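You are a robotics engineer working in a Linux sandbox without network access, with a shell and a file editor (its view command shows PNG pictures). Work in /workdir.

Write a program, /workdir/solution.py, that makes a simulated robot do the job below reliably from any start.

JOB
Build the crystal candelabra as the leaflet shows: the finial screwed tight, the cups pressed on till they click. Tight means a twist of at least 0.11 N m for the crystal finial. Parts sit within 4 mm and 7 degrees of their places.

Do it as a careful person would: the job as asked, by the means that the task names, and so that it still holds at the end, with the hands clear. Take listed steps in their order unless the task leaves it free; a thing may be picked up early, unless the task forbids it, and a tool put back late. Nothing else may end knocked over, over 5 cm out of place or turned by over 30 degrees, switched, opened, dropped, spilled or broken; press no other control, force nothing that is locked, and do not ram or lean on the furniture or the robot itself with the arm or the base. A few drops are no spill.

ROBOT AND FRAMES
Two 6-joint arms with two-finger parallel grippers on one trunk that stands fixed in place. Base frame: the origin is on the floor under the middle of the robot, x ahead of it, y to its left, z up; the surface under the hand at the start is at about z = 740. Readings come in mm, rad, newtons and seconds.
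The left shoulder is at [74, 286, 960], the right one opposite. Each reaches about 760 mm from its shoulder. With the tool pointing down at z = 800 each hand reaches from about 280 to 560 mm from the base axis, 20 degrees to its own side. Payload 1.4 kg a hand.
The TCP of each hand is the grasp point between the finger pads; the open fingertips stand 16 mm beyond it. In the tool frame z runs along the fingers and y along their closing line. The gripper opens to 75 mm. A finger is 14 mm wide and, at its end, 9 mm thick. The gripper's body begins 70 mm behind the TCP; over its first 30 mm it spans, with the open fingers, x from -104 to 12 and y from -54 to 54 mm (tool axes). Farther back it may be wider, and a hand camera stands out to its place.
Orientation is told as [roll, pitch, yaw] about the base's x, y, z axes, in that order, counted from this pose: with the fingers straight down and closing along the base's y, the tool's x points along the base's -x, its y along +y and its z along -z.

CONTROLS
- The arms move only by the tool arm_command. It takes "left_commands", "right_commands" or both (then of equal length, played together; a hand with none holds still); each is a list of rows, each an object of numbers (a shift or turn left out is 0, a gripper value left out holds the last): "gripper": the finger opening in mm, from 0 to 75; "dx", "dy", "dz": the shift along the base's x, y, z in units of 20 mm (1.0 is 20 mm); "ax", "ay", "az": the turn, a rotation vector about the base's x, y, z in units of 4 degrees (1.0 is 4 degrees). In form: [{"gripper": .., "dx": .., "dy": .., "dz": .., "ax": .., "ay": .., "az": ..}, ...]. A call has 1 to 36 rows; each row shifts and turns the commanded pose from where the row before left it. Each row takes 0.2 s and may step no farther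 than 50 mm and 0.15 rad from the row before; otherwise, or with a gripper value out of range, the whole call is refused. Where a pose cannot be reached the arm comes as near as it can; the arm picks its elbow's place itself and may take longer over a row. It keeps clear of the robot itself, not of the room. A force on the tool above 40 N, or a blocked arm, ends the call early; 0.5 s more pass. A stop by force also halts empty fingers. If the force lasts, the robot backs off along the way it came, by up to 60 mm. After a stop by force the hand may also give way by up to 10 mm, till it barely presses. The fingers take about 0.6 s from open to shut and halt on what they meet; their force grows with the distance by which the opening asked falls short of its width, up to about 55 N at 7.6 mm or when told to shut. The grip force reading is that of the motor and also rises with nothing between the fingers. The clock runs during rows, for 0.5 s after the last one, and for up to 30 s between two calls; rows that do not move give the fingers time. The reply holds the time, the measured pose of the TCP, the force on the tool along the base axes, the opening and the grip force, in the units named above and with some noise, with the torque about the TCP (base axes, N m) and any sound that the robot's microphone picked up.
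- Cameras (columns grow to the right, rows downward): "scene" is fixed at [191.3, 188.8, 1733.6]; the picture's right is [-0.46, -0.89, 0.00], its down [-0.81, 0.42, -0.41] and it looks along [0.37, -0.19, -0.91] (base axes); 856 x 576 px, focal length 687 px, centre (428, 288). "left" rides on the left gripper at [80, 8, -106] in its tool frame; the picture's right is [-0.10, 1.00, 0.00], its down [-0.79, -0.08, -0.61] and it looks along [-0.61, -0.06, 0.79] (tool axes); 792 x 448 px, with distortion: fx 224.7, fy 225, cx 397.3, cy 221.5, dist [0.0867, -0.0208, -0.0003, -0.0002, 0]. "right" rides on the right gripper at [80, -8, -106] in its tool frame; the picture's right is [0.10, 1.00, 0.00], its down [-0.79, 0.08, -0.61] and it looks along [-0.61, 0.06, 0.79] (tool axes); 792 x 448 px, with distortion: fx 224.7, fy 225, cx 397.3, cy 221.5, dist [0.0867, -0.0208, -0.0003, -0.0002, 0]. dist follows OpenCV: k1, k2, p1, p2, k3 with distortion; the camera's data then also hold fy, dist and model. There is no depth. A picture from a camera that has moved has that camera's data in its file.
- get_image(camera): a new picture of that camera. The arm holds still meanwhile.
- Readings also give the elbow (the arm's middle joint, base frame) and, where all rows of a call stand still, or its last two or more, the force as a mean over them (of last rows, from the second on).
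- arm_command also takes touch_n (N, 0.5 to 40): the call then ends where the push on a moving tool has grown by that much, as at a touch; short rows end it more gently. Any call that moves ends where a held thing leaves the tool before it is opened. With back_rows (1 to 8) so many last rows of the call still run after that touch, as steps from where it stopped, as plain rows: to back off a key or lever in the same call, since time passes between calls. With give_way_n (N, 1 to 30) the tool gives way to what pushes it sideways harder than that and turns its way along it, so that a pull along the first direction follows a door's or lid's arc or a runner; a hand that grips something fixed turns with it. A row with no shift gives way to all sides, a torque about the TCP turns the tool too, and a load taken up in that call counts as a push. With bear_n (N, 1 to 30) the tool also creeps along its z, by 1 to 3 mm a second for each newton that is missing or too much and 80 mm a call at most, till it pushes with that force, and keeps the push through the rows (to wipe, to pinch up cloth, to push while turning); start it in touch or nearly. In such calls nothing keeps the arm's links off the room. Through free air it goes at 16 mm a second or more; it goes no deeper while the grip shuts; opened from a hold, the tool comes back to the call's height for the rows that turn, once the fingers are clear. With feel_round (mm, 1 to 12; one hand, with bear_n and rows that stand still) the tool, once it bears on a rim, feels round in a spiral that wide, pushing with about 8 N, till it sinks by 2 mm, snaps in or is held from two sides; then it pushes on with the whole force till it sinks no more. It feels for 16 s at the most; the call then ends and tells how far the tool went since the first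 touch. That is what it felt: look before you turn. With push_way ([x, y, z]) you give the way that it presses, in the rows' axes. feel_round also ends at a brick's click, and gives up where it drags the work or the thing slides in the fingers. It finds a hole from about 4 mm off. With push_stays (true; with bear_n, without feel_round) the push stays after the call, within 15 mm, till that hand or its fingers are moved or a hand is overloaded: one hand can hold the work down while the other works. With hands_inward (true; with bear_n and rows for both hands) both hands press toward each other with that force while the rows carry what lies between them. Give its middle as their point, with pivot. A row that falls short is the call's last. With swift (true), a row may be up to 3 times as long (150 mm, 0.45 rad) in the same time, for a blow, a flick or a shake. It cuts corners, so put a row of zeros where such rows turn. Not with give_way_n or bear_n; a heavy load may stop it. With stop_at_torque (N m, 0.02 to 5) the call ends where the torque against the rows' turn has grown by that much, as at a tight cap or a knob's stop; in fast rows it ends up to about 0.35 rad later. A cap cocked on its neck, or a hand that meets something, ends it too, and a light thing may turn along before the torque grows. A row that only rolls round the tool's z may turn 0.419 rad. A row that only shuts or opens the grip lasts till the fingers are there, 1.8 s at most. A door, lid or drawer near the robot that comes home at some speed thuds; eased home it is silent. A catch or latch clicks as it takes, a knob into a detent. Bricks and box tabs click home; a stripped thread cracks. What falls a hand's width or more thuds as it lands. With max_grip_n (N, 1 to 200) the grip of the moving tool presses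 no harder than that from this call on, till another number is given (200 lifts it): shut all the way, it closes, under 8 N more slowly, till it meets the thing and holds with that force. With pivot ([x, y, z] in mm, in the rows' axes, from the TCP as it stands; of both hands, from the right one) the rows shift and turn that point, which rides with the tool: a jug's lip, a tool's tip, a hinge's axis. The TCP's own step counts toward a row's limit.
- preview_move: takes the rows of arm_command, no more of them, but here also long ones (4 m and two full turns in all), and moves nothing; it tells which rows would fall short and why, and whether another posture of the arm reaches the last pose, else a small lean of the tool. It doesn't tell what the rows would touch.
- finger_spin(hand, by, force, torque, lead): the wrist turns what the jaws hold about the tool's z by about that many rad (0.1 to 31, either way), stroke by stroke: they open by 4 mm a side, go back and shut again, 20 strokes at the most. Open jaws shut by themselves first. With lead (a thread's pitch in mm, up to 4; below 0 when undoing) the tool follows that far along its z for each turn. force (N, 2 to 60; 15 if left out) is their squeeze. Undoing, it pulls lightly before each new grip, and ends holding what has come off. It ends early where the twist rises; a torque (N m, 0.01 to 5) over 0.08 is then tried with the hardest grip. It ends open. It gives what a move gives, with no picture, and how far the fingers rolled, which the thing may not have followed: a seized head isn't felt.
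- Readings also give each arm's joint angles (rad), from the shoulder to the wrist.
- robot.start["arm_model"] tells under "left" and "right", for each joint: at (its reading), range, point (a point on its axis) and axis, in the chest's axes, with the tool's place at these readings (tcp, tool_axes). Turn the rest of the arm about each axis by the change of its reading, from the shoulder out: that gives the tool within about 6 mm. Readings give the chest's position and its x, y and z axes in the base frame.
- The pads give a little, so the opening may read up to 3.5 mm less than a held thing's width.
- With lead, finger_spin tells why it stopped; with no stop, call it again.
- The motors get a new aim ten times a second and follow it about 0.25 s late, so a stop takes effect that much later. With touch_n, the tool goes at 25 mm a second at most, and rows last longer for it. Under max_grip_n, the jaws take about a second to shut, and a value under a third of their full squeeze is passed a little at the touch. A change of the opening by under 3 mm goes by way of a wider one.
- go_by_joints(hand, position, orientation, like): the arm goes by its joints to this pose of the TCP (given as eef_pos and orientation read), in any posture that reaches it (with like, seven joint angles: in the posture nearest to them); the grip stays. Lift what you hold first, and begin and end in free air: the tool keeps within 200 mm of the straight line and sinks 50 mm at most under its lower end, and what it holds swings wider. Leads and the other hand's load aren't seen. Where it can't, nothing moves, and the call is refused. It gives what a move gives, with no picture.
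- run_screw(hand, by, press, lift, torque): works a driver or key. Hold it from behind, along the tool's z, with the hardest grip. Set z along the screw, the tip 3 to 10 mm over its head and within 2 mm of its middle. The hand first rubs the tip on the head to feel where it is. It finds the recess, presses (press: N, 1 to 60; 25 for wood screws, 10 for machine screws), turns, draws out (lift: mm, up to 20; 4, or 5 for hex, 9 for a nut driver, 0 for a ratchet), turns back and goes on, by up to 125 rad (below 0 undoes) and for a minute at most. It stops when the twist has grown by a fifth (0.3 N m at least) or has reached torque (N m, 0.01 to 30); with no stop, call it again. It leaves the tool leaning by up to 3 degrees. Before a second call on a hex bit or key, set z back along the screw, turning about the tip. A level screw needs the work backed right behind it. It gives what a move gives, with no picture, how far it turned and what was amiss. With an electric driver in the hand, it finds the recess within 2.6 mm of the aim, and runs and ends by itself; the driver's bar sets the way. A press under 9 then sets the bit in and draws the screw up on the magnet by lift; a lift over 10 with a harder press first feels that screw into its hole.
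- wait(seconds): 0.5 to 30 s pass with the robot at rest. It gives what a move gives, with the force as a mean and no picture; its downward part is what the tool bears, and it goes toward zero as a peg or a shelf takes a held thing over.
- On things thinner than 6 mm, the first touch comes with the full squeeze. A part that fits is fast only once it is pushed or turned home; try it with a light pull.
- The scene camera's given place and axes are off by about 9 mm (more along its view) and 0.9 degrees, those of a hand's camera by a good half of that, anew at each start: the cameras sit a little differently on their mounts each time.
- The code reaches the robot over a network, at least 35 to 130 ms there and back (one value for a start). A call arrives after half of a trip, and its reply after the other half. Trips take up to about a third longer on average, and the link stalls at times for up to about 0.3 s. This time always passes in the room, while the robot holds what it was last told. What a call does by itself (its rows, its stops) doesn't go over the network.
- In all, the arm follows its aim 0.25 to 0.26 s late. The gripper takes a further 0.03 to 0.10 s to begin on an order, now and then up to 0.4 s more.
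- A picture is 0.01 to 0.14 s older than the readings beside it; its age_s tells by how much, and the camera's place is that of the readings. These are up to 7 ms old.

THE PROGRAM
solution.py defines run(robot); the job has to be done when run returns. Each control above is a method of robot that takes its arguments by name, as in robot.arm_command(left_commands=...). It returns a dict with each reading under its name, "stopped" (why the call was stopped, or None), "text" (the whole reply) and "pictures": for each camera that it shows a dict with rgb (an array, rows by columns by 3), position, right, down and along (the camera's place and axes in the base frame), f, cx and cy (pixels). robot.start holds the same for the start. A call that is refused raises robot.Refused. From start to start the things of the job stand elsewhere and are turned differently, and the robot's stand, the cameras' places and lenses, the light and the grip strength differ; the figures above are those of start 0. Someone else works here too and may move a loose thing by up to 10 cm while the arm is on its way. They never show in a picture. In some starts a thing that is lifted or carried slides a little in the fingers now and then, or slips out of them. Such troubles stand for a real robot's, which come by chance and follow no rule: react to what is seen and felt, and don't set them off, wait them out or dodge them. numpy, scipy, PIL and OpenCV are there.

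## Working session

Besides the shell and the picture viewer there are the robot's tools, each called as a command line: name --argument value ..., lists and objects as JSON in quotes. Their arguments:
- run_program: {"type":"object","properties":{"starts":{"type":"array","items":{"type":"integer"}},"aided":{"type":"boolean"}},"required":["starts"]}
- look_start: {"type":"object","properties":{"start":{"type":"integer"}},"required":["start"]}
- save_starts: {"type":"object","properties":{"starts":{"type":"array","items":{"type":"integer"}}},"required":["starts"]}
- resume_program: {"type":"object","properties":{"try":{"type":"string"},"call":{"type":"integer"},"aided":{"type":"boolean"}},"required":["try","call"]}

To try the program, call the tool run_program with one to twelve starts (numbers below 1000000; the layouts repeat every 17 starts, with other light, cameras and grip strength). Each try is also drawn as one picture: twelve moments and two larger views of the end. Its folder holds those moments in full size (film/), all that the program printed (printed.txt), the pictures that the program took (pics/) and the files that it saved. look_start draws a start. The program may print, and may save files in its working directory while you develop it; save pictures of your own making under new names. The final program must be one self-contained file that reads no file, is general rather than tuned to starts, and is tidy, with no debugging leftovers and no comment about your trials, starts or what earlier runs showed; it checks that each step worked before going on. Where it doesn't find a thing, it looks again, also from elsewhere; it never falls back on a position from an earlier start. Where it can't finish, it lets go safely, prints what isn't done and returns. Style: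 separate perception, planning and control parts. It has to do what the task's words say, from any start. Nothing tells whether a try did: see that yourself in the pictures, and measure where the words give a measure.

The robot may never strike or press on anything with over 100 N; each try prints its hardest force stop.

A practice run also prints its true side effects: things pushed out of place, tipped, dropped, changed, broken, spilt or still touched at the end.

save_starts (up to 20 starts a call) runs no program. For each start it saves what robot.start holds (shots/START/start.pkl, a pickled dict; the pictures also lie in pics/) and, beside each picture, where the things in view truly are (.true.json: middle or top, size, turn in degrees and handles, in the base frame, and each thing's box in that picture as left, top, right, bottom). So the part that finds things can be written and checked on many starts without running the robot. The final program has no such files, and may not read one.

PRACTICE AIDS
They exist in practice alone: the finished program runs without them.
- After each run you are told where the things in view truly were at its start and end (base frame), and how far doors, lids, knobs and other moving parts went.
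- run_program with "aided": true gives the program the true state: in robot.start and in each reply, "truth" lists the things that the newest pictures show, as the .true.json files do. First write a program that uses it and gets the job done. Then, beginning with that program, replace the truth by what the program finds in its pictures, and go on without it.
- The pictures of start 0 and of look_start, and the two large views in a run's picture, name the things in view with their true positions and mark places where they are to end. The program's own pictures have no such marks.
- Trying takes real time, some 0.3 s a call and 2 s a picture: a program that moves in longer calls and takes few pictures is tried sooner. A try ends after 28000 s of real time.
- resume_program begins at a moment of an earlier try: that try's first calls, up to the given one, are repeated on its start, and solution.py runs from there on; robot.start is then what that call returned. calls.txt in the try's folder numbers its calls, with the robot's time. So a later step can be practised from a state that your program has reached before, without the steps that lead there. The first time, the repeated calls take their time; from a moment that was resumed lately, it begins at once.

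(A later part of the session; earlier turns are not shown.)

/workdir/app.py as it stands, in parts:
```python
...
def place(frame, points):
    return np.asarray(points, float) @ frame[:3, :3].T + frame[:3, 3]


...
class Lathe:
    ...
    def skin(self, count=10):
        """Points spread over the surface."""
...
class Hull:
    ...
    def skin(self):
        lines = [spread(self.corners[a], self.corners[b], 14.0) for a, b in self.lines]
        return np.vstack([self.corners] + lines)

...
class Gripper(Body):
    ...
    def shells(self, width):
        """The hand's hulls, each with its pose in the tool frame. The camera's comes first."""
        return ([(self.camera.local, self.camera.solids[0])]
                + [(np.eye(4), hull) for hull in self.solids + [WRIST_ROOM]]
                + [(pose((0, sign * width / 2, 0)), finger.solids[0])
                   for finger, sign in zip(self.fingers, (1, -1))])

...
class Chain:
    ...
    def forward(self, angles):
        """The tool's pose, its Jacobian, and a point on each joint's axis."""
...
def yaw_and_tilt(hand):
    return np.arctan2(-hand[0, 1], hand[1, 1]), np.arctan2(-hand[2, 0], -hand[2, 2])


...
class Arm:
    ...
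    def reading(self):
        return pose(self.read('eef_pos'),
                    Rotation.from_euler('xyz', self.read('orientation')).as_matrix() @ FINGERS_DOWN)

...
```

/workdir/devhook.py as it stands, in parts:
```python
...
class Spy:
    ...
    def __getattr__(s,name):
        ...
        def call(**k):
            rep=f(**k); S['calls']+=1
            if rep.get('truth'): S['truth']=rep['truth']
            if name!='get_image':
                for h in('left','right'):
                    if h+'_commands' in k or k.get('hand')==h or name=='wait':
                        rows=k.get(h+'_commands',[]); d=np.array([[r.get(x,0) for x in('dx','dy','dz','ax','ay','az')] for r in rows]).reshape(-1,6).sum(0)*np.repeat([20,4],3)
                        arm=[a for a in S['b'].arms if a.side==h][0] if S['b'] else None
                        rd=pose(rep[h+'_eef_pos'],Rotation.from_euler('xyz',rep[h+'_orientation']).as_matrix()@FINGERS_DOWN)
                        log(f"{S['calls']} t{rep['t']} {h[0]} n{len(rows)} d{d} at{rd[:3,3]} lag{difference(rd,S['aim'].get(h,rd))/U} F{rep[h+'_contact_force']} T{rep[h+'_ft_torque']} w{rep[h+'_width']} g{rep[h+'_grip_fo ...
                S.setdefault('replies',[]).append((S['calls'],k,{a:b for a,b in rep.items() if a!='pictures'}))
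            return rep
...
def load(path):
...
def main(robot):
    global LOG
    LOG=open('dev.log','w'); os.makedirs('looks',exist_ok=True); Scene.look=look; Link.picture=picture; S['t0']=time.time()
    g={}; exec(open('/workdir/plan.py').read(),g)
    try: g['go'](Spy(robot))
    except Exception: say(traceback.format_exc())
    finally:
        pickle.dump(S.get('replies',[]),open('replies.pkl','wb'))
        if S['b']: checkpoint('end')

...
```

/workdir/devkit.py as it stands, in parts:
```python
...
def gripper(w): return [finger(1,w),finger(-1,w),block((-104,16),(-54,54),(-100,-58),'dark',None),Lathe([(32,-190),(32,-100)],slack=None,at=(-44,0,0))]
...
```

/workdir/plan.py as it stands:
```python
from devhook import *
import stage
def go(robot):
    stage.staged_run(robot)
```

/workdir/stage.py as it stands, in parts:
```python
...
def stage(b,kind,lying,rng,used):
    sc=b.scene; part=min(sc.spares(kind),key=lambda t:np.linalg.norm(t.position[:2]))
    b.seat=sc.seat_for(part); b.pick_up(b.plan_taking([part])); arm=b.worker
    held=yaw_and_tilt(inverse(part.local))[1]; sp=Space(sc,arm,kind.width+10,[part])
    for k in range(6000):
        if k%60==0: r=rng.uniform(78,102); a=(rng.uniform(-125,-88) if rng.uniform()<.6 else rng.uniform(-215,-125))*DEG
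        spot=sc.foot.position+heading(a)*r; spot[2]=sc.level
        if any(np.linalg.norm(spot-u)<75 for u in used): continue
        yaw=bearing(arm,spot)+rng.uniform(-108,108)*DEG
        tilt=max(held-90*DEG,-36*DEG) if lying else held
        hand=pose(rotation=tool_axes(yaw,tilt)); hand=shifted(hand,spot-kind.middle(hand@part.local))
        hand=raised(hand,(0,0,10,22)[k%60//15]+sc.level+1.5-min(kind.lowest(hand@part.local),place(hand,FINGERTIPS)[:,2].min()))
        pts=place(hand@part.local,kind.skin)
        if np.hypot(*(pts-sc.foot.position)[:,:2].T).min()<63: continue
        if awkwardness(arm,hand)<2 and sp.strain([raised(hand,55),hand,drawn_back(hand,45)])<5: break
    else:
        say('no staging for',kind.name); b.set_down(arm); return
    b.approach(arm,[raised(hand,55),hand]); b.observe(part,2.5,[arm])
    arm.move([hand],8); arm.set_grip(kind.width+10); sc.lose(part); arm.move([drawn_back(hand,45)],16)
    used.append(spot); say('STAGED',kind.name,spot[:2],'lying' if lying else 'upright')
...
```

```bash
cd /workdir; grep -h "robot's body\|other arm" runs/*/dev.log keep/*/dev.log 2>/dev/null | grep -v "^##" | cut -c1-420 | head -40; ls keep | head -50
```

```text
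55 t141.5 l n8 d[ -2.9   0.5 -38.3  -0.4  -1.   -0.1] at[495.2 -12.6 935. ] lag[ 0.3 -0.3 17.1  0.7  1.6  0.1] F[-0.4, 0.4, 0.5] T[0.04, 0.01, -0.04] w37.8 g22.6   ['left hand out of reach, approached as far as the arm can: row 5 (row 5: the arm would meet the other arm; short by 6.0 mm and 0.0 rad)']
180 t392.4 l n5 d[-33.4  12.8  31.6   0.3   0.6  -0.1] at[319.3  14.8 795.5] lag[ 25.1  -7.9 -21.3  -0.4  -0.2   0.2] F[0.4, -0.5, -0.5] T[-0.01, 0.0, -0.05] w49.9 g0.0   ["left hand out of reach, approached as far as the arm can: row 3 (row 3: the arm would meet the robot's body; short by 15.0 mm and 0.0 rad)"]
182 t394.3 l n5 d[-35.1  12.8  28.7   0.5   0.2  -0.1] at[319.2  14.8 795.5] lag[ 35.  -12.8 -28.7  -0.5  -0.2   0.1] F[0.8, 0.2, -0.6] T[-0.01, -0.02, 0.02] w49.9 g0.0   ["left hand out of reach, approached as far as the arm can: row 1 (row 1: the arm would meet the robot's body; short by 5.0 mm and 0.0 rad)"]
184 t396.2 l n5 d[-35.1  12.8  28.7   0.5   0.2  -0.1] at[319.2  14.8 795.5] lag[ 35.1 -12.8 -28.7  -0.5  -0.2   0.1] F[0.1, 0.6, -1.1] T[-0.02, 0.02, -0.03] w49.9 g0.1   ["left hand out of reach, approached as far as the arm can: row 1 (row 1: the arm would meet the robot's body; short by 5.0 mm and 0.0 rad)"]
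186 t398.1 l n5 d[-35.2  12.8  28.7   0.5   0.2  -0.1] at[319.1  14.9 795.5] lag[ 35.1 -12.7 -28.7  -0.5  -0.2   0.1] F[0.8, -0.5, -0.4] T[-0.04, -0.02, -0.02] w49.9 g0.0   ["left hand out of reach, approached as far as the arm can: row 1 (row 1: the arm would meet the robot's body; short by 5.0 mm and 0.0 rad)"]
188 t400.1 l n5 d[-35.1  12.8  28.7   0.5   0.2  -0.1] at[319.1  14.9 795.5] lag[ 35.1 -12.8 -28.7  -0.5  -0.2   0.1] F[0.9, 0.0, 0.1] T[0.0, 0.0, -0.04] w49.9 g0.1   ["left hand out of reach, approached as far as the arm can: row 1 (row 1: the arm would meet the robot's body; short by 5.0 mm and 0.0 rad)"]
190 t401.9 l n5 d[-35.2  12.9  28.7   0.5   0.3  -0.2] at[319.   14.9 795.5] lag[ 35.1 -12.9 -28.7  -0.5  -0.3   0.1] F[1.0, -0.2, -0.7] T[-0.01, 0.0, -0.02] w49.9 g0.1   ["left hand out of reach, approached as far as the arm can: row 1 (row 1: the arm would meet the robot's body; short by 4.0 mm and 0.0 rad)"]
192 t403.8 l n5 d[-35.1  12.9  28.7   0.5   0.3  -0.1] at[318.9  14.9 795.5] lag[ 35.  -12.9 -28.7  -0.5  -0.3   0.1] F[0.6, -0.9, 0.0] T[0.01, 0.02, 0.01] w49.9 g0.0   ["left hand out of reach, approached as far as the arm can: row 1 (row 1: the arm would meet the robot's body; short by 5.0 mm and 0.0 rad)"]
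194 t405.8 l n5 d[-35.1  12.9  28.7   0.5   0.3  -0.1] at[318.9  14.9 795.5] lag[ 35.1 -12.9 -28.7  -0.5  -0.3   0.1] F[0.5, -0.6, 0.0] T[0.02, 0.01, -0.03] w49.9 g0.1   ["left hand out of reach, approached as far as the arm can: row 1 (row 1: the arm would meet the robot's body; short by 5.0 mm and 0.0 rad)"]
196 t407.6 l n5 d[-35.1  12.9  28.7   0.5   0.3  -0.1] at[318.9  15.  795.5] lag[ 35.1 -12.8 -28.7  -0.5  -0.3   0.1] F[0.8, 0.0, -0.8] T[0.02, -0.03, -0.03] w49.9 g0.0   ["left hand out of reach, approached as far as the arm can: row 1 (row 1: the arm would meet the robot's body; short by 5.0 mm and 0.0 rad)"]
635 t1268.8 l n17 d[-113.7 -205.9 -156.3   47.6   -6.6  -56. ] at[338.5 -63.  871.8] lag[-45.6 -17.   48.7  -0.6  -0.4  -1.6] F[-1.2, 1.6, 0.4] T[0.02, 0.0, 0.0] w52.6 g0.0   ['left hand out of reach, approached as far as the arm can: row 15 (row 15: the arm would meet the other arm; short by 32.0 mm and 0.0 rad)']
637 t1270.9 l n5 d[-20.1 -13.   37.1   0.2   0.4  -0.1] at[336.8 -63.  872.9] lag[ 18.4  13.  -36.   -0.1  -0.3   0. ] F[0.1, 1.2, -0.9] T[-0.04, 0.01, -0.06] w52.6 g0.1   ['left hand out of reach, approached as far as the arm can: row 2 (row 2: the arm would meet the other arm; short by 10.0 mm and 0.0 rad)']
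639 t1272.9 l n5 d[-20.1 -13.3  36.9   0.3   0.4  -0.1] at[336.8 -63.1 872.9] lag[ 20.1  13.2 -36.9  -0.3  -0.4   0.1] F[-0.1, 1.5, 0.2] T[0.01, 0.01, 0.02] w52.6 g0.1   ['left hand out of reach, approached as far as the arm can: row 1 (row 1: the arm would meet the other arm; short by 4.0 mm and 0.0 rad)']
641 t1274.9 l n5 d[-20.2 -13.2  36.9   0.3   0.3  -0.1] at[336.8 -63.1 873. ] lag[ 20.2  13.2 -36.8  -0.3  -0.4   0.1] F[-0.5, 1.5, -0.2] T[-0.01, 0.03, 0.04] w52.6 g0.0   ['left hand out of reach, approached as far as the arm can: row 1 (row 1: the arm would meet the other arm; short by 4.0 mm and 0.0 rad)']
643 t1276.9 l n5 d[-20.1 -13.2  36.9   0.3   0.4  -0.1] at[336.8 -63.2 873. ] lag[ 20.1  13.1 -36.9  -0.3  -0.4   0.1] F[-0.3, 1.2, 0.3] T[-0.02, -0.01, 0.0] w52.6 g0.0   ['left hand out of reach, approached as far as the arm can: row 1 (row 1: the arm would meet the other arm; short by 5.0 mm and 0.0 rad)']
645 t1278.8 l n5 d[-20.2 -13.2  36.9   0.3   0.4  -0.1] at[336.8 -63.2 873. ] lag[ 20.2  13.2 -36.9  -0.3  -0.4   0.1] F[-1.0, 1.7, -0.6] T[-0.04, 0.01, -0.01] w52.6 g0.1   ['left hand out of reach, approached as far as the arm can: row 1 (row 1: the arm would meet the other arm; short by 4.0 mm and 0.0 rad)']
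647 t1280.8 l n5 d[-20.2 -13.2  36.9   0.3   0.4  -0.1] at[336.8 -63.2 873. ] lag[ 20.2  13.2 -36.9  -0.3  -0.4   0.1] F[-0.8, 1.8, -0.6] T[0.0, -0.01, 0.02] w52.6 g0.1   ['left hand out of reach, approached as far as the arm can: row 1 (row 1: the arm would meet the other arm; short by 4.0 mm and 0.0 rad)']
649 t1282.8 l n5 d[-20.2 -13.3  36.9   0.3   0.4  -0.1] at[336.8 -63.3 873. ] lag[ 20.2  13.2 -36.9  -0.3  -0.4   0.1] F[-1.2, 1.4, 0.3] T[-0.06, -0.02, -0.01] w52.6 g0.0   ['left hand out of reach, approached as far as the arm can: row 1 (row 1: the arm would meet the other arm; short by 4.0 mm and 0.0 rad)']
479 t933.6 r n22 d[ -18.5   -6.  -141.5  -66.8   16.9  113.2] at[ 287.5 -147.8  828.4] lag[-59.  -33.1   4.2   3.4  -0.1  -4.9] F[-0.2, 0.4, 0.1] T[0.04, 0.03, -0.07] w38.1 g0.1   ["right hand out of reach, approached as far as the arm can: row 18 (row 18: the arm would meet the robot's body; short by 7.0 mm and 0.105 rad)"]
32 t116.6 l n8 d[  74.6  -82.6 -119.2   -1.    -0.5    0.3] at[ 410.  -107.5  837.7] lag[-4.8  1.4  8.4 -0.6  0.1  0. ] F[-1.1, 2.5, 0.5] T[-0.04, 0.02, 0.0] w16.4 g33.2   ['left hand out of reach, approached as far as the arm can: row 8 (row 8: the arm would meet the other arm; short by 7.0 mm and 0.0 rad)']
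835 t1607.3 r n6 d[-35.   -6.6  32.8  -0.3   0.3   1. ] at[326.5 -67.3 818.9] lag[13.7  1.1 -9.  -0.  -0.2 -0.2] F[1.5, 2.8, -2.9] T[0.0, -0.03, -0.04] w48.5 g0.0   ["right hand out of reach, approached as far as the arm can: row 4 (row 4: the arm would meet the robot's body; short by 5.0 mm and 0.0 rad)"]
844 t1639.0 l n21 d[ 28.5 382.4  36.6   0.9   7.1 -32.9] at[313.1  -8.9 817.3] lag[ -95.9 -301.3  -20.5   -0.9   -6.9   32.8] F[0.5, -1.6, -0.2] T[0.02, 0.01, 0.01] w27.9 g33.6   ["left hand out of reach, approached as far as the arm can: row 6 (row 6: the arm would meet the robot's body; short by 14.0 mm and 0.0 rad)"]
55 t141.5 l n8 d[ -2.9   0.5 -38.3  -0.4  -1.   -0.1] at[495.2 -12.6 935. ] lag[ 0.3 -0.3 17.1  0.7  1.6  0.1] F[-0.4, 0.4, 0.5] T[0.04, 0.01, -0.04] w37.8 g22.6   ['left hand out of reach, approached as far as the arm can: row 5 (row 5: the arm would meet the other arm; short by 6.0 mm and 0.0 rad)']
180 t392.4 l n5 d[-33.4  12.8  31.6   0.3   0.6  -0.1] at[319.3  14.8 795.5] lag[ 25.1  -7.9 -21.3  -0.4  -0.2   0.2] F[0.4, -0.5, -0.5] T[-0.01, 0.0, -0.05] w49.9 g0.0   ["left hand out of reach, approached as far as the arm can: row 3 (row 3: the arm would meet the robot's body; short by 15.0 mm and 0.0 rad)"]
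182 t394.3 l n5 d[-35.1  12.8  28.7   0.5   0.2  -0.1] at[319.2  14.8 795.5] lag[ 35.  -12.8 -28.7  -0.5  -0.2   0.1] F[0.8, 0.2, -0.6] T[-0.01, -0.02, 0.02] w49.9 g0.0   ["left hand out of reach, approached as far as the arm can: row 1 (row 1: the arm would meet the robot's body; short by 5.0 mm and 0.0 rad)"]
184 t396.2 l n5 d[-35.1  12.8  28.7   0.5   0.2  -0.1] at[319.2  14.8 795.5] lag[ 35.1 -12.8 -28.7  -0.5  -0.2   0.1] F[0.1, 0.6, -1.1] T[-0.02, 0.02, -0.03] w49.9 g0.1   ["left hand out of reach, approached as far as the arm can: row 1 (row 1: the arm would meet the robot's body; short by 5.0 mm and 0.0 rad)"]
186 t398.1 l n5 d[-35.2  12.8  28.7   0.5   0.2  -0.1] at[319.1  14.9 795.5] lag[ 35.1 -12.7 -28.7  -0.5  -0.2   0.1] F[0.8, -0.5, -0.4] T[-0.04, -0.02, -0.02] w49.9 g0.0   ["left hand out of reach, approached as far as the arm can: row 1 (row 1: the arm would meet the robot's body; short by 5.0 mm and 0.0 rad)"]
188 t400.1 l n5 d[-35.1  12.8  28.7   0.5   0.2  -0.1] at[319.1  14.9 795.5] lag[ 35.1 -12.8 -28.7  -0.5  -0.2   0.1] F[0.9, 0.0, 0.1] T[0.0, 0.0, -0.04] w49.9 g0.1   ["left hand out of reach, approached as far as the arm can: row 1 (row 1: the arm would meet the robot's body; short by 5.0 mm and 0.0 rad)"]
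190 t401.9 l n5 d[-35.2  12.9  28.7   0.5   0.3  -0.2] at[319.   14.9 795.5] lag[ 35.1 -12.9 -28.7  -0.5  -0.3   0.1] F[1.0, -0.2, -0.7] T[-0.01, 0.0, -0.02] w49.9 g0.1   ["left hand out of reach, approached as far as the arm can: row 1 (row 1: the arm would meet the robot's body; short by 4.0 mm and 0.0 rad)"]
192 t403.8 l n5 d[-35.1  12.9  28.7   0.5   0.3  -0.1] at[318.9  14.9 795.5] lag[ 35.  -12.9 -28.7  -0.5  -0.3   0.1] F[0.6, -0.9, 0.0] T[0.01, 0.02, 0.01] w49.9 g0.0   ["left hand out of reach, approached as far as the arm can: row 1 (row 1: the arm would meet the robot's body; short by 5.0 mm and 0.0 rad)"]
194 t405.8 l n5 d[-35.1  12.9  28.7   0.5   0.3  -0.1] at[318.9  14.9 795.5] lag[ 35.1 -12.9 -28.7  -0.5  -0.3   0.1] F[0.5, -0.6, 0.0] T[0.02, 0.01, -0.03] w49.9 g0.1   ["left hand out of reach, approached as far as the arm can: row 1 (row 1: the arm would meet the robot's body; short by 5.0 mm and 0.0 rad)"]
196 t407.6 l n5 d[-35.1  12.9  28.7   0.5   0.3  -0.1] at[318.9  15.  795.5] lag[ 35.1 -12.8 -28.7  -0.5  -0.3   0.1] F[0.8, 0.0, -0.8] T[0.02, -0.03, -0.03] w49.9 g0.0   ["left hand out of reach, approached as far as the arm can: row 1 (row 1: the arm would meet the robot's body; short by 5.0 mm and 0.0 rad)"]
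635 t1268.8 l n17 d[-113.7 -205.9 -156.3   47.6   -6.6  -56. ] at[338.5 -63.  871.8] lag[-45.6 -17.   48.7  -0.6  -0.4  -1.6] F[-1.2, 1.6, 0.4] T[0.02, 0.0, 0.0] w52.6 g0.0   ['left hand out of reach, approached as far as the arm can: row 15 (row 15: the arm would meet the other arm; short by 32.0 mm and 0.0 rad)']
637 t1270.9 l n5 d[-20.1 -13.   37.1   0.2   0.4  -0.1] at[336.8 -63.  872.9] lag[ 18.4  13.  -36.   -0.1  -0.3   0. ] F[0.1, 1.2, -0.9] T[-0.04, 0.01, -0.06] w52.6 g0.1   ['left hand out of reach, approached as far as the arm can: row 2 (row 2: the arm would meet the other arm; short by 10.0 mm and 0.0 rad)']
639 t1272.9 l n5 d[-20.1 -13.3  36.9   0.3   0.4  -0.1] at[336.8 -63.1 872.9] lag[ 20.1  13.2 -36.9  -0.3  -0.4   0.1] F[-0.1, 1.5, 0.2] T[0.01, 0.01, 0.02] w52.6 g0.1   ['left hand out of reach, approached as far as the arm can: row 1 (row 1: the arm would meet the other arm; short by 4.0 mm and 0.0 rad)']
641 t1274.9 l n5 d[-20.2 -13.2  36.9   0.3   0.3  -0.1] at[336.8 -63.1 873. ] lag[ 20.2  13.2 -36.8  -0.3  -0.4   0.1] F[-0.5, 1.5, -0.2] T[-0.01, 0.03, 0.04] w52.6 g0.0   ['left hand out of reach, approached as far as the arm can: row 1 (row 1: the arm would meet the other arm; short by 4.0 mm and 0.0 rad)']
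643 t1276.9 l n5 d[-20.1 -13.2  36.9   0.3   0.4  -0.1] at[336.8 -63.2 873. ] lag[ 20.1  13.1 -36.9  -0.3  -0.4   0.1] F[-0.3, 1.2, 0.3] T[-0.02, -0.01, 0.0] w52.6 g0.0   ['left hand out of reach, approached as far as the arm can: row 1 (row 1: the arm would meet the other arm; short by 5.0 mm and 0.0 rad)']
645 t1278.8 l n5 d[-20.2 -13.2  36.9   0.3   0.4  -0.1] at[336.8 -63.2 873. ] lag[ 20.2  13.2 -36.9  -0.3  -0.4   0.1] F[-1.0, 1.7, -0.6] T[-0.04, 0.01, -0.01] w52.6 g0.1   ['left hand out of reach, approached as far as the arm can: row 1 (row 1: the arm would meet the other arm; short by 4.0 mm and 0.0 rad)']
647 t1280.8 l n5 d[-20.2 -13.2  36.9   0.3   0.4  -0.1] at[336.8 -63.2 873. ] lag[ 20.2  13.2 -36.9  -0.3  -0.4   0.1] F[-0.8, 1.8, -0.6] T[0.0, -0.01, 0.02] w52.6 g0.1   ['left hand out of reach, approached as far as the arm can: row 1 (row 1: the arm would meet the other arm; short by 4.0 mm and 0.0 rad)']
649 t1282.8 l n5 d[-20.2 -13.3  36.9   0.3   0.4  -0.1] at[336.8 -63.3 873. ] lag[ 20.2  13.2 -36.9  -0.3  -0.4   0.1] F[-1.2, 1.4, 0.3] T[-0.06, -0.02, -0.01] w52.6 g0.0   ['left hand out of reach, approached as far as the arm can: row 1 (row 1: the arm would meet the other arm; short by 4.0 mm and 0.0 rad)']
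032_start109
032_start112
032_start113
032_start114
032_start115
032_start116
032_start119
032_start121
034_start200
034_start201
034_start202
034_start203
034_start204
034_start205
034_start206
034_start207
034_start208
034_start209
034_start210
034_start211
036_start200
036_start201
036_start202
036_start203
036_start204
036_start205
036_start206
036_start207
036_start208
036_start209
036_start210
036_start211
038_start400
038_start401
038_start402
038_start403
038_start404
038_start405
038_start406
038_start407
```

```bash
cd /workdir; export OMP_NUM_THREADS=1 OPENBLAS_NUM_THREADS=1; cat > t27.py <<'E'
from devhook import *
import pickle,glob
for f in sorted(glob.glob('keep/*/replies.pkl')+glob.glob('runs/038*/replies.pkl')):
    R=pickle.load(open(f,'rb')); prev=None
    hits=[(n,k,r) for n,k,r in R if "would meet" in r['text']]
    if not hits: continue
    st=glob.glob(f.replace('replies.pkl','state_*_end.pkl')) or glob.glob('runs/038_start400/state_*_end.pkl')
    b=load(st[0])
    for n,k,r in hits:
        side='left' if 'left_commands' in k else 'right'
        p=np.array(r[side+'_eef_pos'])
        if prev is not None and np.linalg.norm(p-prev)<5: continue
        prev=p; b.link.readings=r
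        print(f,n,side,'body' if "robot's body" in r['text'] else 'ARM')
        for a in b.arms:
            if a.side!=side and "robot's body" in r['text']: continue
            tool,J,pts=a.chain.forward(a.angles)
            sk=place(a.reading,a.gripper.skin(a.width))
            print('  ',a.side,'tcp',a.reading[:3,3],'yaw,tilt',np.degrees(yaw_and_tilt(a.reading)),'q',np.round(a.angles,2).tolist())
            print('      pts',pts.round().tolist())
            print('      skin min x',sk[sk[:,0].argmin()])
E
python3 t27.py 2>&1 | head -80
```

```text
runs/038_start401/replies.pkl 180 left body
   left tcp [319.3  14.8 795.5] yaw,tilt [-16.4  51. ] q [1.0, 0.39, 2.46, -0.47, 2.08, 0.52]
      pts [[60.0, 300.0, 919.0], [71.0, 283.0, 960.0], [125.0, 199.0, 1204.0], [195.0, 91.0, 987.0], [238.0, 24.0, 962.0], [249.0, 40.0, 912.0]]
      skin min x [ 99.5  48.8 985.2]
runs/038_start402/replies.pkl 635 left ARM
   left tcp [338.5 -63.  871.8] yaw,tilt [-118.8  -26.6] q [1.16, 1.0, 0.95, 1.28, 2.1, -0.82]
      pts [[60.0, 300.0, 919.0], [68.0, 281.0, 960.0], [156.0, 78.0, 1104.0], [254.0, -151.0, 1069.0], [267.0, -181.0, 992.0], [267.0, -136.0, 965.0]]
      skin min x [ 156.2 -192.7 1076.1]
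   right tcp [ 338.1 -261.3 1012.2] yaw,tilt [22.6 27.4] q [0.13, -0.24, 1.93, 0.97, 1.49, -0.26]
      pts [[60.0, -300.0, 919.0], [80.0, -298.0, 960.0], [18.0, -306.0, 1217.0], [267.0, -273.0, 1245.0], [335.0, -264.0, 1198.0], [316.0, -264.0, 1148.0]]
      skin min x [ 195.8 -308.  1067.7]
runs/038_start403/replies.pkl 479 right body
   right tcp [ 287.5 -147.8  828.4] yaw,tilt [131.  -33.1] q [1.06, 0.38, 2.27, 0.61, 2.14, -1.16]
      pts [[60.0, -300.0, 919.0], [69.0, -283.0, 960.0], [118.0, -197.0, 1205.0], [200.0, -51.0, 1016.0], [214.0, -25.0, 938.0], [210.0, -72.0, 913.0]]
      skin min x [  98.3  -13.8 1023.4]
runs/038_start404/replies.pkl 32 left ARM
   left tcp [ 410.  -107.5  837.7] yaw,tilt [-153.7  -35.4] q [1.11, 1.18, 0.78, 1.14, 2.19, -1.57]
      pts [[60.0, 300.0, 919.0], [69.0, 282.0, 960.0], [178.0, 63.0, 1059.0], [288.0, -160.0, 1021.0], [307.0, -198.0, 949.0], [308.0, -155.0, 919.0]]
      skin min x [ 182.1 -172.9 1026.3]
   right tcp [ 338.6 -269.6 1003. ] yaw,tilt [20.9 24. ] q [0.08, -0.18, 1.9, 1.01, 1.45, -0.26]
      pts [[60.0, -300.0, 919.0], [80.0, -298.0, 960.0], [34.0, -302.0, 1220.0], [285.0, -283.0, 1241.0], [350.0, -278.0, 1189.0], [327.0, -276.0, 1141.0]]
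      skin min x [ 192.1 -318.3 1073.2]
runs/038_start406/replies.pkl 835 right body
   right tcp [326.5 -67.3 818.9] yaw,tilt [ 5.4 54.1] q [0.95, 0.24, 2.56, -0.4, 2.22, 0.6]
      pts [[60.0, -300.0, 919.0], [72.0, -284.0, 960.0], [108.0, -233.0, 1217.0], [189.0, -120.0, 1006.0], [235.0, -56.0, 979.0], [247.0, -76.0, 931.0]]
      skin min x [ 94.1 -55.5 995.9]
runs/038_start406/replies.pkl 844 left body
   left tcp [313.1  -8.9 817.3] yaw,tilt [30.  53.7] q [1.16, 0.68, 1.73, 0.82, 2.51, 1.76]
      pts [[60.0, 300.0, 919.0], [68.0, 282.0, 960.0], [134.0, 131.0, 1166.0], [218.0, -61.0, 1025.0], [231.0, -91.0, 948.0], [241.0, -42.0, 930.0]]
      skin min x [ 91.2 -82.3 992.9]
```

View /workdir/start0/pics/000_scene.png

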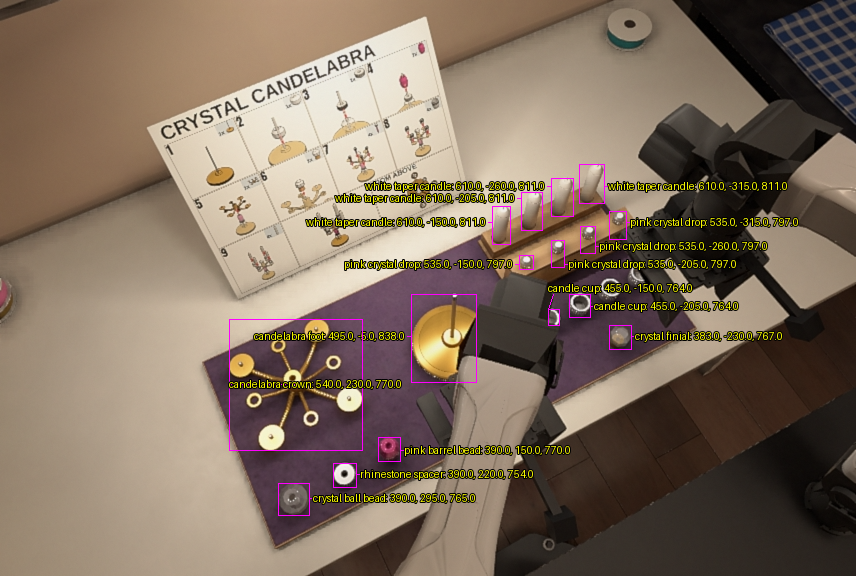

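```bash
cd /workdir; export OMP_NUM_THREADS=1 OPENBLAS_NUM_THREADS=1; cat > t28.py <<'E'
from devhook import *
import pickle,glob
rows=[];gaps=[]
for f in sorted(glob.glob('runs/03[468]*/replies.pkl')):
    R=pickle.load(open(f,'rb'))
    st=glob.glob(f.replace('replies.pkl','state_*_end.pkl'))
    if not st: continue
    b=load(st[0])
    for n,k,r in R:
        b.link.readings=r
        for a in b.arms:
            if a.side+'_commands' not in k: continue
            c=np.vstack([place(a.reading@fr,h.corners) for fr,h in a.gripper.shells(40)])
            rows.append((*c[c[:,0].argmin()],"robot's body" in r['text'],f[5:17],n,a.side))
rows.sort()
seen=set()
for r in rows[:400]:
    key=(r[4],round(r[0]/4),round(r[1]/10))
    if key in seen: continue
    seen.add(key); print(np.round(r[:3]),*r[3:])
    if len(seen)>45: break
print(len(rows))
E
python3 t28.py 2>&1 | head -80; ls runs | tail -50 | tr '\n' ' '
```

```text
[  71.  -54. 1230.] False 038_start406 910 right
[  86.  -62. 1233.] False 034_start210 270 right
[  88.  -95. 1241.] False 036_start208 210 right
[ 91. -82. 993.] True 038_start406 844 left
[ 94. -56. 996.] True 038_start406 835 right
[  98.  -14. 1023.] True 038_start403 479 right
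[ 99.  49. 985.] True 038_start401 192 left
[110.  45. 977.] False 038_start401 177 left
[ 111. -110. 1014.] False 036_start203 680 right
[ 113.  -91. 1009.] False 036_start202 688 right
[ 114.  -97. 1139.] False 038_start404 31 left
[ 117.   70. 1010.] False 036_start207 649 left
[117. -52. 977.] False 038_start406 832 right
[ 117.  -84. 1017.] False 036_start210 694 right
[ 120. -193.  979.] False 038_start403 509 right
[ 120. -107. 1021.] False 036_start205 643 right
[ 121. -108.  967.] False 038_start403 460 right
[ 122.  -93. 1013.] False 036_start201 702 right
[ 122.   76. 1014.] False 036_start203 674 left
[ 123.  -92. 1003.] False 036_start207 655 right
[ 123.  189. 1255.] False 036_start207 625 left
[ 124.  191. 1255.] False 038_start403 745 left
[ 125.   83. 1026.] False 036_start206 663 left
[ 127.  199. 1255.] False 038_start405 775 left
[ 128.   76. 1023.] False 036_start202 682 left
[ 129. -194. 1030.] False 038_start406 229 right
[ 129.   91. 1018.] False 036_start210 688 left
[ 129.  195. 1253.] False 036_start204 629 left
[ 129.   83. 1019.] False 036_start211 667 left
[ 130. -103. 1015.] False 036_start204 660 right
[ 130.  173. 1232.] False 036_start203 548 left
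[ 130. -119. 1023.] False 036_start206 669 right
[ 130.   78. 1008.] False 036_start209 673 left
[ 131. -200. 1239.] False 038_start404 675 right
[ 131.  198. 1257.] False 036_start209 650 left
[ 132.   86. 1020.] False 036_start201 696 left
[ 132.   87. 1015.] False 036_start200 650 left
[ 133. -221. 1006.] False 038_start406 810 right
[ 133.  170. 1256.] False 036_start203 646 left
[ 133. -111. 1014.] False 036_start211 673 right
[ 134.  180. 1252.] False 038_start400 746 left
[ 135. -107.  961.] False 038_start403 465 right
[ 135.  199. 1233.] False 036_start209 534 left
[ 135.  -94. 1012.] False 036_start209 679 right
[ 135.  186. 1255.] False 036_start200 628 left
[ 135.  -98. 1012.] False 036_start200 656 right
12263
032_start114 032_start115 032_start116 032_start119 032_start121 033_start0 034_start200 034_start201 034_start202 034_start203 034_start204 034_start205 034_start206 034_start207 034_start208 034_start209 034_start210 034_start211 036_start200 036_start201 036_start202 036_start203 036_start204 036_start205 036_start206 036_start207 036_start208 036_start209 036_start210 036_start211 037_start5000 037_start5001 037_start5002 037_start5003 037_start5004 037_start5005 037_start5006 037_start5007 037_start5008 037_start5009 037_start5010 037_start5011 038_start400 038_start401 038_start402 038_start403 038_start404 038_start405 038_start406 038_start407 
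```

```bash
cd /workdir; for r in 405 406 407; do grep -n "does not get to its place" runs/038_start$r/dev.log | cut -d: -f1 | while read n; do echo "== $r line $n"; sed -n "$((n-19)),$((n+1))p" runs/038_start$r/dev.log | cut -c1-215 | sed 's/  */ /g'; done; done | head -70
```

```text
== 405 line 834
 candle cup 0.64/14 0.77/109 moved[-0.1 -0.1 0.1 0. -0. 0. ] +-[0.3 0.3 0.2 0.3 0.3 0. ] at[506.3 81.3 913. ] lean1.0 err[-66.5 98.7 13.8] true[571.0, -14.0, 915.0] tilt0 yaw136.0
 crown 0.72/168 0.78/224 moved[ 0.2 -0. -0.1 -0.1 0.1 -0. ] +-[0.2 0.1 0.2 0.2 0.1 0.1] at[489.1 -0.4 872.3] lean0.2 err[-0.8 -1.3 -0.2] true[488.0, 4.0, 894.0] tilt0 yaw-102.0
## enter
541 t1091.0 r n2 d[ 1.7 2.2 -5.9 -0.1 0.1 0. ] at[505.1 97.3 949.6] lag[ 7.3 -2. 2.1 0.1 -0.2 -0.1] F[-4.1, -2.9, -2.0] T[0.02, -0.01, 0.03] w28.0 g35.5 
542 t1092.0 r n2 d[-1.5 -3.9 -1.3 -0.4 0.5 -0.2] at[502.7 94. 944.9] lag[ 6.4 -1.5 -1.3 -0.4 0.5 0.1] F[-1.6, -1.0, -1.0] T[0.02, -0.02, 0.03] w28.0 g35.9 
543 t1093.0 r n2 d[ 2.7 0.1 -3.1 -0. 0. -0.2] at[504.5 94.2 944.3] lag[ 5.5 -1.4 1.2 -0.2 0.3 0.1] F[-2.5, -1.5, 0.1] T[0.02, 0.0, -0.02] w28.0 g35.8 
544 t1094.1 r n2 d[ 0.4 -0.3 -2.7 -0.2 0.2 -0. ] at[504.5 93.9 936.5] lag[ 5.1 -1.4 -3.9 -0.4 0.5 0.2] F[0.9, 1.6, 0.7] T[-0.05, 0.0, 0.02] w28.0 g36.3 
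545 t1095.2 r n2 d[ 0.2 -0. 6.2 0.4 -0.5 -0. ] at[505.6 94.1 941.6] lag[ 6. -1.1 -5. -0.4 0.5 0.1] F[1.6, 1.4, 0.2] T[0.0, 0.0, -0.01] w28.0 g35.4 
546 t1096.2 r n2 d[-1.7 0.3 -0.2 -0.1 0.1 0.1] at[504. 93.6 939.1] lag[ 6.1 -1.9 -7.3 -0.5 0.6 0. ] F[1.6, 0.4, 0.3] T[-0.04, 0.02, 0.0] w28.0 g35.7 
547 t1097.2 r n2 d[-0.3 1.5 3.5 0.3 -0.3 0.1] at[504.3 96.7 950. ] lag[ 6.7 -0.4 0.1 -0.1 0.1 0. ] F[5.2, 4.8, 1.4] T[-0.01, 0.03, 0.03] w28.0 g35.4 
548 t1098.3 r n2 d[-0.9 -1.9 -3.2 -0.4 0.4 -0.1] at[503.1 93.9 943.1] lag[ 6.4 -1.3 -3.6 -0.3 0.3 -0. ] F[2.0, 1.8, 0.0] T[-0.03, 0.01, 0.0] w28.0 g35.6 
549 t1099.3 r n2 d[ 1.8 -0.1 -2.1 -0. 0. -0.1] at[503.8 93.2 941.4] lag[ 5.3 -1.9 -3.2 -0.3 0.4 0.1] F[-0.5, -0.1, -0.2] T[0.02, 0.0, -0.03] w28.0 g35.6 
550 t1100.5 r n2 d[ 0.9 0.7 -0.3 0.1 -0.1 -0. ] at[505.8 94.6 943.6] lag[ 6.4 -1.2 -0.7 -0.1 0.1 0.1] F[-4.9, -5.1, -1.6] T[0.05, -0.05, -0.01] w28.0 g34.9 
551 t1101.5 r n2 d[-1.2 -0.7 -1.6 -0.2 0.3 0. ] at[505.5 94.5 943.7] lag[ 7.3 -0.6 1.1 0.1 -0.2 0. ] F[0.9, -0.3, 0.5] T[0.01, 0.01, 0.01] w28.0 g35.5 
552 t1102.7 r n2 d[-1.1 -0.2 -1. -0.2 0.2 0.1] at[504.3 93.2 938.5] lag[ 7.2 -1.7 -3.1 -0.1 0.2 -0.1] F[-4.4, -3.3, -1.5] T[-0.01, -0.03, 0.0] w28.0 g36.0 
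553 t1103.8 r n2 d[ 0.4 0.7 3.3 0.3 -0.3 0. ] at[503.9 93.4 941.7] lag[ 6.4 -2.2 -3.3 -0.3 0.4 0. ] F[-0.3, 0.1, 0.5] T[-0.02, -0.03, -0.01] w28.0 g35.4 
554 t1104.8 r n2 d[ 0.3 1.2 -0.1 0.1 -0.1 0.1] at[503.4 94.4 939.4] lag[ 5.6 -2.4 -5.5 -0.6 0.5 -0. ] F[1.8, 1.1, 0.1] T[-0.05, 0.03, -0.04] w28.0 g35.5 
555 t1105.9 r n2 d[ 0. 1. -0.1 0.1 -0.1 0.1] at[503.4 94.6 940.4] lag[ 5.5 -3.2 -4.4 -0.6 0.5 -0.1] F[0.0, -1.0, -0.8] T[0.01, 0.0, 0.03] w28.0 g35.7 
556 t1106.9 r n2 d[ 0. 0.8 -0.1 0. -0.1 0.1] at[505. 96.5 946. ] lag[ 7.1 -2.1 1.3 -0.1 -0.1 -0.1] F[-1.4, -1.3, -1.2] T[0.01, -0.03, 0.01] w28.0 g36.1 
## A step did not work: the right hand does not get to its place.
557 t1108.1 l n0 d[0. 0. 0. 0. 0. 0.] at[388.2 206.3 988. ] lag[-0.8 -3. -1.2 -0.2 0.5 0. ] F[0.3, -0.6, 0.3] T[0.0, 0.03, -0.04] w75.0 g0.1 {'seconds': 0.5} 
== 406 line 388
 LOW cup@438,-62:0.24/21
244 t583.3 l n6 d[ -22.2 -123.5 -0.8 -0. 0.1 -10.2] at[362.4 100.7 959.5] lag[-1.3 1.6 -3.4 -0.9 0.4 0.1] F[-1.4, 1.7, 0.0] T[0.01, 0.0, -0.01] w20.3 g0.0 
 LOOK 65 cpu1.0 l q0.71/830 d[-0.5 -0.8 -0. 0.2 0. -0.1]
 LOW cup@438,-62:0.40/47
246 t586.9 r n8 d[ 61.3 -89.2 53.5 1.2 0.9 -40.8] at[ 383.6 -232.6 968. ] lag[-2.6 0.7 -0.6 0.3 0.2 0.5] F[-1.4, -0.7, 0.0] T[0.02, -0.01, 0.04] w20.2 g0.2 
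 LOOK 66 cpu0.8 r q0.76/1015 d[-0.3 0.7 0.3 0.2 -0.1 0.1]
 LOW cup@438,-62:0.46/49
248 t589.6 r n6 d[-21.7 128.1 -0.6 0.7 -0.1 10.2] at[ 362.2 -107.9 967.5] lag[-2.3 -2.8 -0.5 0.1 0.1 -0.1] F[-1.9, -1.3, -0.2] T[-0.01, -0.01, 0.01] w20.2 g0.2 
 LOOK 67 cpu1.1 r q0.75/981 d[-0.2 -0. -0.1 0. 0. 0. ]
follow rack [ 539.2 -237.8 741.8] True [ 539.4 -238. 741.8]
## stock [] [('finial', [387.0, -168.0, 756.0], 90)]
250 t620.7 r n17 d[ 20.1 -73.7 -183.9 -22.2 11.8 84.5] at[ 380.3 -180.6 784.6] lag[-4.3 -1.7 0.5 -0.1 0.1 0.2] F[-1.1, -0.5, 0.6] T[-0.01, 0.01, -0.03] w49.4 g0.1 
## pick crystal finial [ 386.8 -167.8 756.4] lean 90 right [96.9 -0. ]
 LOOK 68 cpu1.2 r q0.67/457 d[-0.5 -0.6 -0.1 0.1 0.2 -0.3]
 LOW rack@539,-238:0.44/112
 crystal finial 0.69/59 moved[ 1.2 0.9 -0. 0. 0. 1.9] +-[0.3 0.4 0. 0. 0. 0.9] at[ 388. -167. 756.4] lean90.0 err[ 0.9 -1.1 0.6] true[383.0, -141.0, 762.0] tilt78 yaw-176.0
252 t624.0 r n7 d[-5.3 56.4 -9.7 0.1 0.1 2. ] at[ 377.2 -132.3 779.9] lag[-2.1 -9.8 5.6 -0.5 0.3 -0.4] F[-1.7, -1.7, 1.8] T[-0.07, 0.09, 0.01] w49.4 g0.0 ['the right forearm leant on something, up to 8 N']
253 t625.2 r n3 d[ 3.1 10.2 -3.1 0.2 -0.2 1. ] at[ 386.4 -113.2 779.9] lag[ 4. -1. 8.6 0.6 -1.1 -0.1] F[-2.3, -1.1, 1.0] T[0.0, -0.03, -0.03] w49.4 g0.1 ['the right forearm leant on something, up to 9 N']
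254 t626.4 r n3 d[-6.3 -9.7 -1.8 -0.7 0.9 -0.6] at[ 388.3 -113.3 778.6] lag[12.2 8.7 9.1 1.9 -2.9 0.3] F[1.1, 1.0, 0.5] T[0.05, -0.06, 0.0] w49.6 g0.1 ['the right forearm leant on something, up to 5 N']
## A step did not work: the right hand does not get to its place.
255 t627.4 l n0 d[0. 0. 0. 0. 0. 0.] at[362.9 99.7 960.4] lag[-0.8 0.6 -2.5 -1. 0.3 0.1] F[-1.0, 0.0, 0.1] T[0.04, -0.02, 0.01] w20.3 g0.1 {'seconds': 0.5} ['the right forearm leant on something, up to 5 N']
== 406 line 402
 LOW rack@539,-238:0.44/112
 crystal finial 0.69/59 moved[ 1.2 0.9 -0. 0. 0. 1.9] +-[0.3 0.4 0. 0. 0. 0.9] at[ 388. -167. 756.4] lean90.0 err[ 0.9 -1.1 0.6] true[383.0, -141.0, 762.0] tilt78 yaw-176.0
252 t624.0 r n7 d[-5.3 56.4 -9.7 0.1 0.1 2. ] at[ 377.2 -132.3 779.9] lag[-2.1 -9.8 5.6 -0.5 0.3 -0.4] F[-1.7, -1.7, 1.8] T[-0.07, 0.09, 0.01] w49.4 g0.0 ['the right forearm leant on something, up to 8 N']
253 t625.2 r n3 d[ 3.1 10.2 -3.1 0.2 -0.2 1. ] at[ 386.4 -113.2 779.9] lag[ 4. -1. 8.6 0.6 -1.1 -0.1] F[-2.3, -1.1, 1.0] T[0.0, -0.03, -0.03] w49.4 g0.1 ['the right forearm leant on something, up to 9 N']
254 t626.4 r n3 d[-6.3 -9.7 -1.8 -0.7 0.9 -0.6] at[ 388.3 -113.3 778.6] lag[12.2 8.7 9.1 1.9 -2.9 0.3] F[1.1, 1.0, 0.5] T[0.05, -0.06, 0.0] w49.6 g0.1 ['the right forearm leant on something, up to 5 N']
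## A step did not work: the right hand does not get to its place.
255 t627.4 l n0 d[0. 0. 0. 0. 0. 0.] at[362.9 99.7 960.4] lag[-0.8 0.6 -2.5 -1. 0.3 0.1] F[-1.0, 0.0, 0.1] T[0.04, -0.02, 0.01] w20.3 g0.1 {'seconds': 0.5} ['the right forearm leant on something, up to 5 N']
255 t627.4 r n0 d[0. 0. 0. 0. 0. 0.] at[ 388.3 -113.3 778.6] lag[12.2 8.7 9.1 1.9 -2.9 0.3] F[0.0, 1.4, 1.1] T[0.07, -0.06, 0.0] w49.3 g0.0 {'seconds': 0.5} ['the right forearm leant on something, up to 5 N']
256 t629.2 r n6 d[11.8 9.2 58.8 2.1 -3.1 0.4] at[ 384.6 -116.2 823.8] lag[-3.3 -3.5 -4.4 -0.4 0.4 0.2] F[0.6, 0.4, -0.7] T[0.02, 0.01, 0.03] w49.3 g0.0 ['the right forearm leant on something, up to 4 N']
257 t631.2 r n2 d[ -0.3 -65.3 -43.6 -1.9 2.2 -0.8] at[ 388.1 -178.4 787.2] lag[ 0.5 -0.4 2.6 -0.2 -0.3 0.1] F[0.3, -0.8, 1.3] T[-0.01, 0.02, -0.03] w49.3 g0.1 
## pick crystal finial [ 388. -167. 756.4] lean 90 right [98.6 -0.1]
 LOOK 69 cpu1.0 r q0.67/485 d[ 0.1 -1.3 0.2 0. 0.1 -0.1]
 crystal finial 0.71/59 moved[ 0.3 -0.4 0. 0. 0. -0.2] +-[0.3 0.4 0. 0. 0. 0.9] at[ 388.3 -167.4 756.4] lean90.0 err[ 1.3 -1.5 0.6] true[383.0, -141.0, 762.0] tilt78 yaw-177.0
259 t634.3 r n7 d[ -8.2 56.1 -10.5 0.3 0.2 -0.2] at[ 378.6 -125.8 777.3] lag[-0.8 -3.8 3.2 -0.2 -0.1 0.2] F[-1.5, -1.9, 1.3] T[0.0, -0.01, 0.01] w49.3 g0.0 ['the right forearm leant on something, up to 4 
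260 t635.3 r n2 d[ 2.1 4.5 -3. -0. 0. 0.4] at[ 382.9 -119.3 776.6] lag[ 1.4 -1.8 5.6 0.3 -0.5 -0.1] F[-1.0, -0.6, 1.1] T[-0.02, 0.01, -0.01] w49.3 g0.0 ['the right forearm leant on something, up to 5 N']
261 t636.3 r n2 d[-3.8 -3.1 -3.9 -0.5 0.7 -0. ] at[ 382.8 -119. 776.2] lag[ 5.2 1.7 9.1 0.8 -1.4 -0.3] F[0.0, -1.5, 0.7] T[0.0, 0.02, 0.02] w49.3 g0.2 ['the right forearm leant on something, up to 6 N']
262 t637.2 r n2 d[-2.2 -3.3 -3.3 -0.4 0.6 -0.2] at[ 383.4 -119.8 775.7] lag[ 8. 4.2 11.9 1.3 -2.1 -0.1] F[0.0, 0.4, 1.3] T[-0.03, -0.05, -0.03] w49.3 g0.0 ['the right forearm leant on something, up to 7 N']
263 t638.2 r n2 d[-1.9 -2.8 -3. -0.4 0.5 -0.2] at[ 383.9 -120.3 775. ] lag[10.4 6.5 14.2 1.8 -2.5 0.1] F[-0.6, -0.9, 2.6] T[0.0, -0.03, -0.04] w49.3 g0.1 ['the right forearm leant on something, up to 7 N']
264 t639.2 r n2 d[-2.6 -2.1 -3. -0.4 0.5 -0. ] at[ 383.5 -119.8 774.4] lag[12.6 9.1 16.5 2.2 -3.1 0.1] F[-2.2, -1.6, 2.2] T[0.07, -0.03, 0.0] w49.3 g0.0 ['the right forearm leant on something, up to 10 N']
## A step did not work: the right hand does not get to its place.
265 t640.2 l n0 d[0. 0. 0. 0. 0. 0.] at[363. 99.5 960.4] lag[-0.7 0.4 -2.5 -1. 0.3 0. ] F[-0.9, -0.8, 0.3] T[-0.05, -0.04, -0.03] w20.3 g0.1 {'seconds': 0.5} ['the right forearm leant on something, up to 10 N
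== 407 line 1753
 LOOK 219 cpu0.6 r q0.63/858 d[ 0. 1.1 -0.2 0.2 -0.1 0.1]
 LOW rack@525,-221:0.40/166
900 t1825.2 r n6 d[-19.9 125.6 -0.6 0.2 0.1 10.1] at[ 356.9 -121.4 966.8] lag[ 1.8 -1.6 2.5 0.3 0.1 1.3] F[-1.6, -1.4, -1.3] T[0.03, 0.01, 0.03] w19.8 g0.1 
```

```bash
cd /workdir; export OMP_NUM_THREADS=1 OPENBLAS_NUM_THREADS=1; for f in runs/03[2468]*/dev.log; do c=$(grep -c "leant on" $f); [ $c -gt 0 ] && echo $f $c $(grep -o "leant on something, up to [0-9]* N" $f | grep -o "[0-9]*" | sort -n | tail -1); done; grep -c "leant" runs/037*/calls.txt; head -c 600 runs/037_start5000/calls.txt; cat > t27.py <<'E'
from devhook import *
import pickle,glob
for f in sorted(glob.glob('runs/03[2468]*/replies.pkl')):
    R=pickle.load(open(f,'rb')); prev=None
    hits=[(n,k,r) for n,k,r in R if "leant" in r['text']]
    if not hits: continue
    st=glob.glob(f.replace('replies.pkl','state_*_end.pkl')) or glob.glob('runs/038_start400/state_*_end.pkl')
    b=load(st[0])
    for n,k,r in hits:
        line=[l for l in r['text'].split('\n') if 'leant' in l][0]
        side='left' if 'left' in line else 'right'
        p=np.array(r[side+'_eef_pos'])
        if prev is not None and np.linalg.norm(p-prev)<25: continue
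        prev=p; b.link.readings=r
        print(f,n,line)
        for a in b.arms:
            if a.side!=side: continue
            tool,J,pts=a.chain.forward(a.angles)
            print('  ',a.side,'tcp',a.reading[:3,3],'yaw,tilt',np.degrees(yaw_and_tilt(a.reading)),'q',np.round(a.angles,2).tolist())
            print('      pts',pts[2:].round().tolist())
E
python3 t27.py | head -50
```

```text
runs/038_start402/dev.log 3 11
runs/038_start406/dev.log 27 18
runs/037_start5000/calls.txt:0
runs/037_start5001/calls.txt:0
runs/037_start5002/calls.txt:0
runs/037_start5003/calls.txt:0
runs/037_start5004/calls.txt:0
runs/037_start5005/calls.txt:0
runs/037_start5006/calls.txt:0
runs/037_start5007/calls.txt:0
runs/037_start5008/calls.txt:0
runs/037_start5009/calls.txt:0
runs/037_start5010/calls.txt:0
runs/037_start5011/calls.txt:0
1 4.5 s arm_command
2 4.6 s get_image
3 6.8 s arm_command
4 6.8 s get_image
5 9.9 s arm_command
6 10.0 s get_image
7 12.0 s arm_command
8 12.1 s get_image
9 44.3 s arm_command
10 44.4 s get_image
11 47.7 s arm_command
12 48.7 s arm_command
13 49.8 s arm_command
14 50.8 s arm_command
15 52.6 s arm_command
16 54.2 s arm_command
17 54.3 s get_image
18 57.7 s arm_command
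19 63.0 s arm_command
20 63.0 s get_image
21 63.3 s get_image
22 66.5 s arm_command
23 67.5 s arm_command
24 67.6 s get_image
25 67.8 s get_image
26 70.3 s arm_command
27 71.3 s arm_command
28 72.4 s arm_command
29 73.4 s arm_commruns/038_start402/replies.pkl 32 the right forearm leant on something, up to 11 N
   right tcp [474.1 -73.6 809.2] yaw,tilt [-50.1  41. ] q [0.66, 0.8, 1.45, 0.76, 2.28, 1.52]
      pts [[226.0, -171.0, 1143.0], [406.0, -31.0, 1036.0], [445.0, -2.0, 968.0], [431.0, -42.0, 936.0]]
runs/038_start402/replies.pkl 34 the right forearm leant on something, up to 9 N
   right tcp [442.2 -59.1 824.1] yaw,tilt [-49.6  40.7] q [0.73, 0.8, 1.38, 0.96, 2.28, 1.6]
      pts [[216.0, -160.0, 1144.0], [391.0, -4.0, 1053.0], [421.0, 23.0, 979.0], [407.0, -21.0, 952.0]]
runs/038_start406/replies.pkl 33 the right forearm leant on something, up to 6 N
   right tcp [503.  -91.1 798.3] yaw,tilt [-43.7  42.6] q [0.6, 0.81, 1.51, 0.54, 2.27, 1.29]
      pts [[234.0, -182.0, 1143.0], [417.0, -58.0, 1021.0], [466.0, -25.0, 961.0], [454.0, -61.0, 924.0]]
runs/038_start406/replies.pkl 35 the right forearm leant on something, up to 5 N
   right tcp [472.4 -73.9 817.8] yaw,tilt [-43.1  41.8] q [0.66, 0.77, 1.48, 0.71, 2.28, 1.36]
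      pts [[220.0, -175.0, 1150.0], [400.0, -34.0, 1043.0], [441.0, -1.0, 978.0], [428.0, -41.0, 944.0]]
runs/038_start406/replies.pkl 252 the right forearm leant on something, up to 8 N
   right tcp [ 377.2 -132.3  779.9] yaw,tilt [98.8 -0.9] q [0.62, 0.6, 1.9, 0.6, 1.61, -1.11]
      pts [[197.0, -203.0, 1179.0], [357.0, -90.0, 1019.0], [392.0, -65.0, 947.0], [362.0, -88.0, 910.0]]
runs/038_start406/replies.pkl 256 the right forearm leant on something, up to 4 N
   right tcp [ 384.6 -116.2  823.8] yaw,tilt [100.1   0.3] q [0.64, 0.51, 1.84, 0.7, 1.62, -1.11]
      pts [[179.0, -211.0, 1191.0], [353.0, -82.0, 1063.0], [391.0, -54.0, 993.0], [363.0, -76.0, 954.0]]
runs/038_start406/replies.pkl 259 the right forearm leant on something, up to 4 N
   right tcp [ 378.6 -125.8  777.3] yaw,tilt [99.2 -0.6] q [0.63, 0.61, 1.89, 0.58, 1.61, -1.1]
      pts [[198.0, -200.0, 1177.0], [356.0, -85.0, 1017.0], [391.0, -59.0, 945.0], [362.0, -83.0, 907.0]]
runs/038_start406/replies.pkl 266 the right forearm leant on something, up to 9 N
   right tcp [ 382.9 -122.   820.6] yaw,tilt [99.2 -0.5] q [0.63, 0.52, 1.82, 0.73, 1.61, -1.1]
      pts [[183.0, -210.0, 1188.0], [358.0, -83.0, 1060.0], [394.0, -56.0, 988.0], [365.0, -79.0, 950.0]]
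runs/038_start406/replies.pkl 270 the right forearm leant on something, up to 5 N
   right tcp [ 382.1 -120.8  774.6] yaw,tilt [99.2 -0.5] q [0.63, 0.63, 1.87, 0.58, 1.61, -1.1]
      pts [[201.0, -196.0, 1174.0], [358.0, -81.0, 1014.0], [394.0, -55.0, 942.0], [365.0, -78.0, 905.0]]
runs/038_start406/replies.pkl 279 the right forearm leant on something, up to 17 N
   right tcp [ 383.7 -172.6  789.1] yaw,tilt [99.7 -2.1] q [0.52, 0.55, 1.94, 0.63, 1.62, -1.22]
      pts [[197.0, -222.0, 1186.0], [368.0, -125.0, 1028.0], [403.0, -105.0, 955.0], [371.0, -125.0, 918.0]]
```

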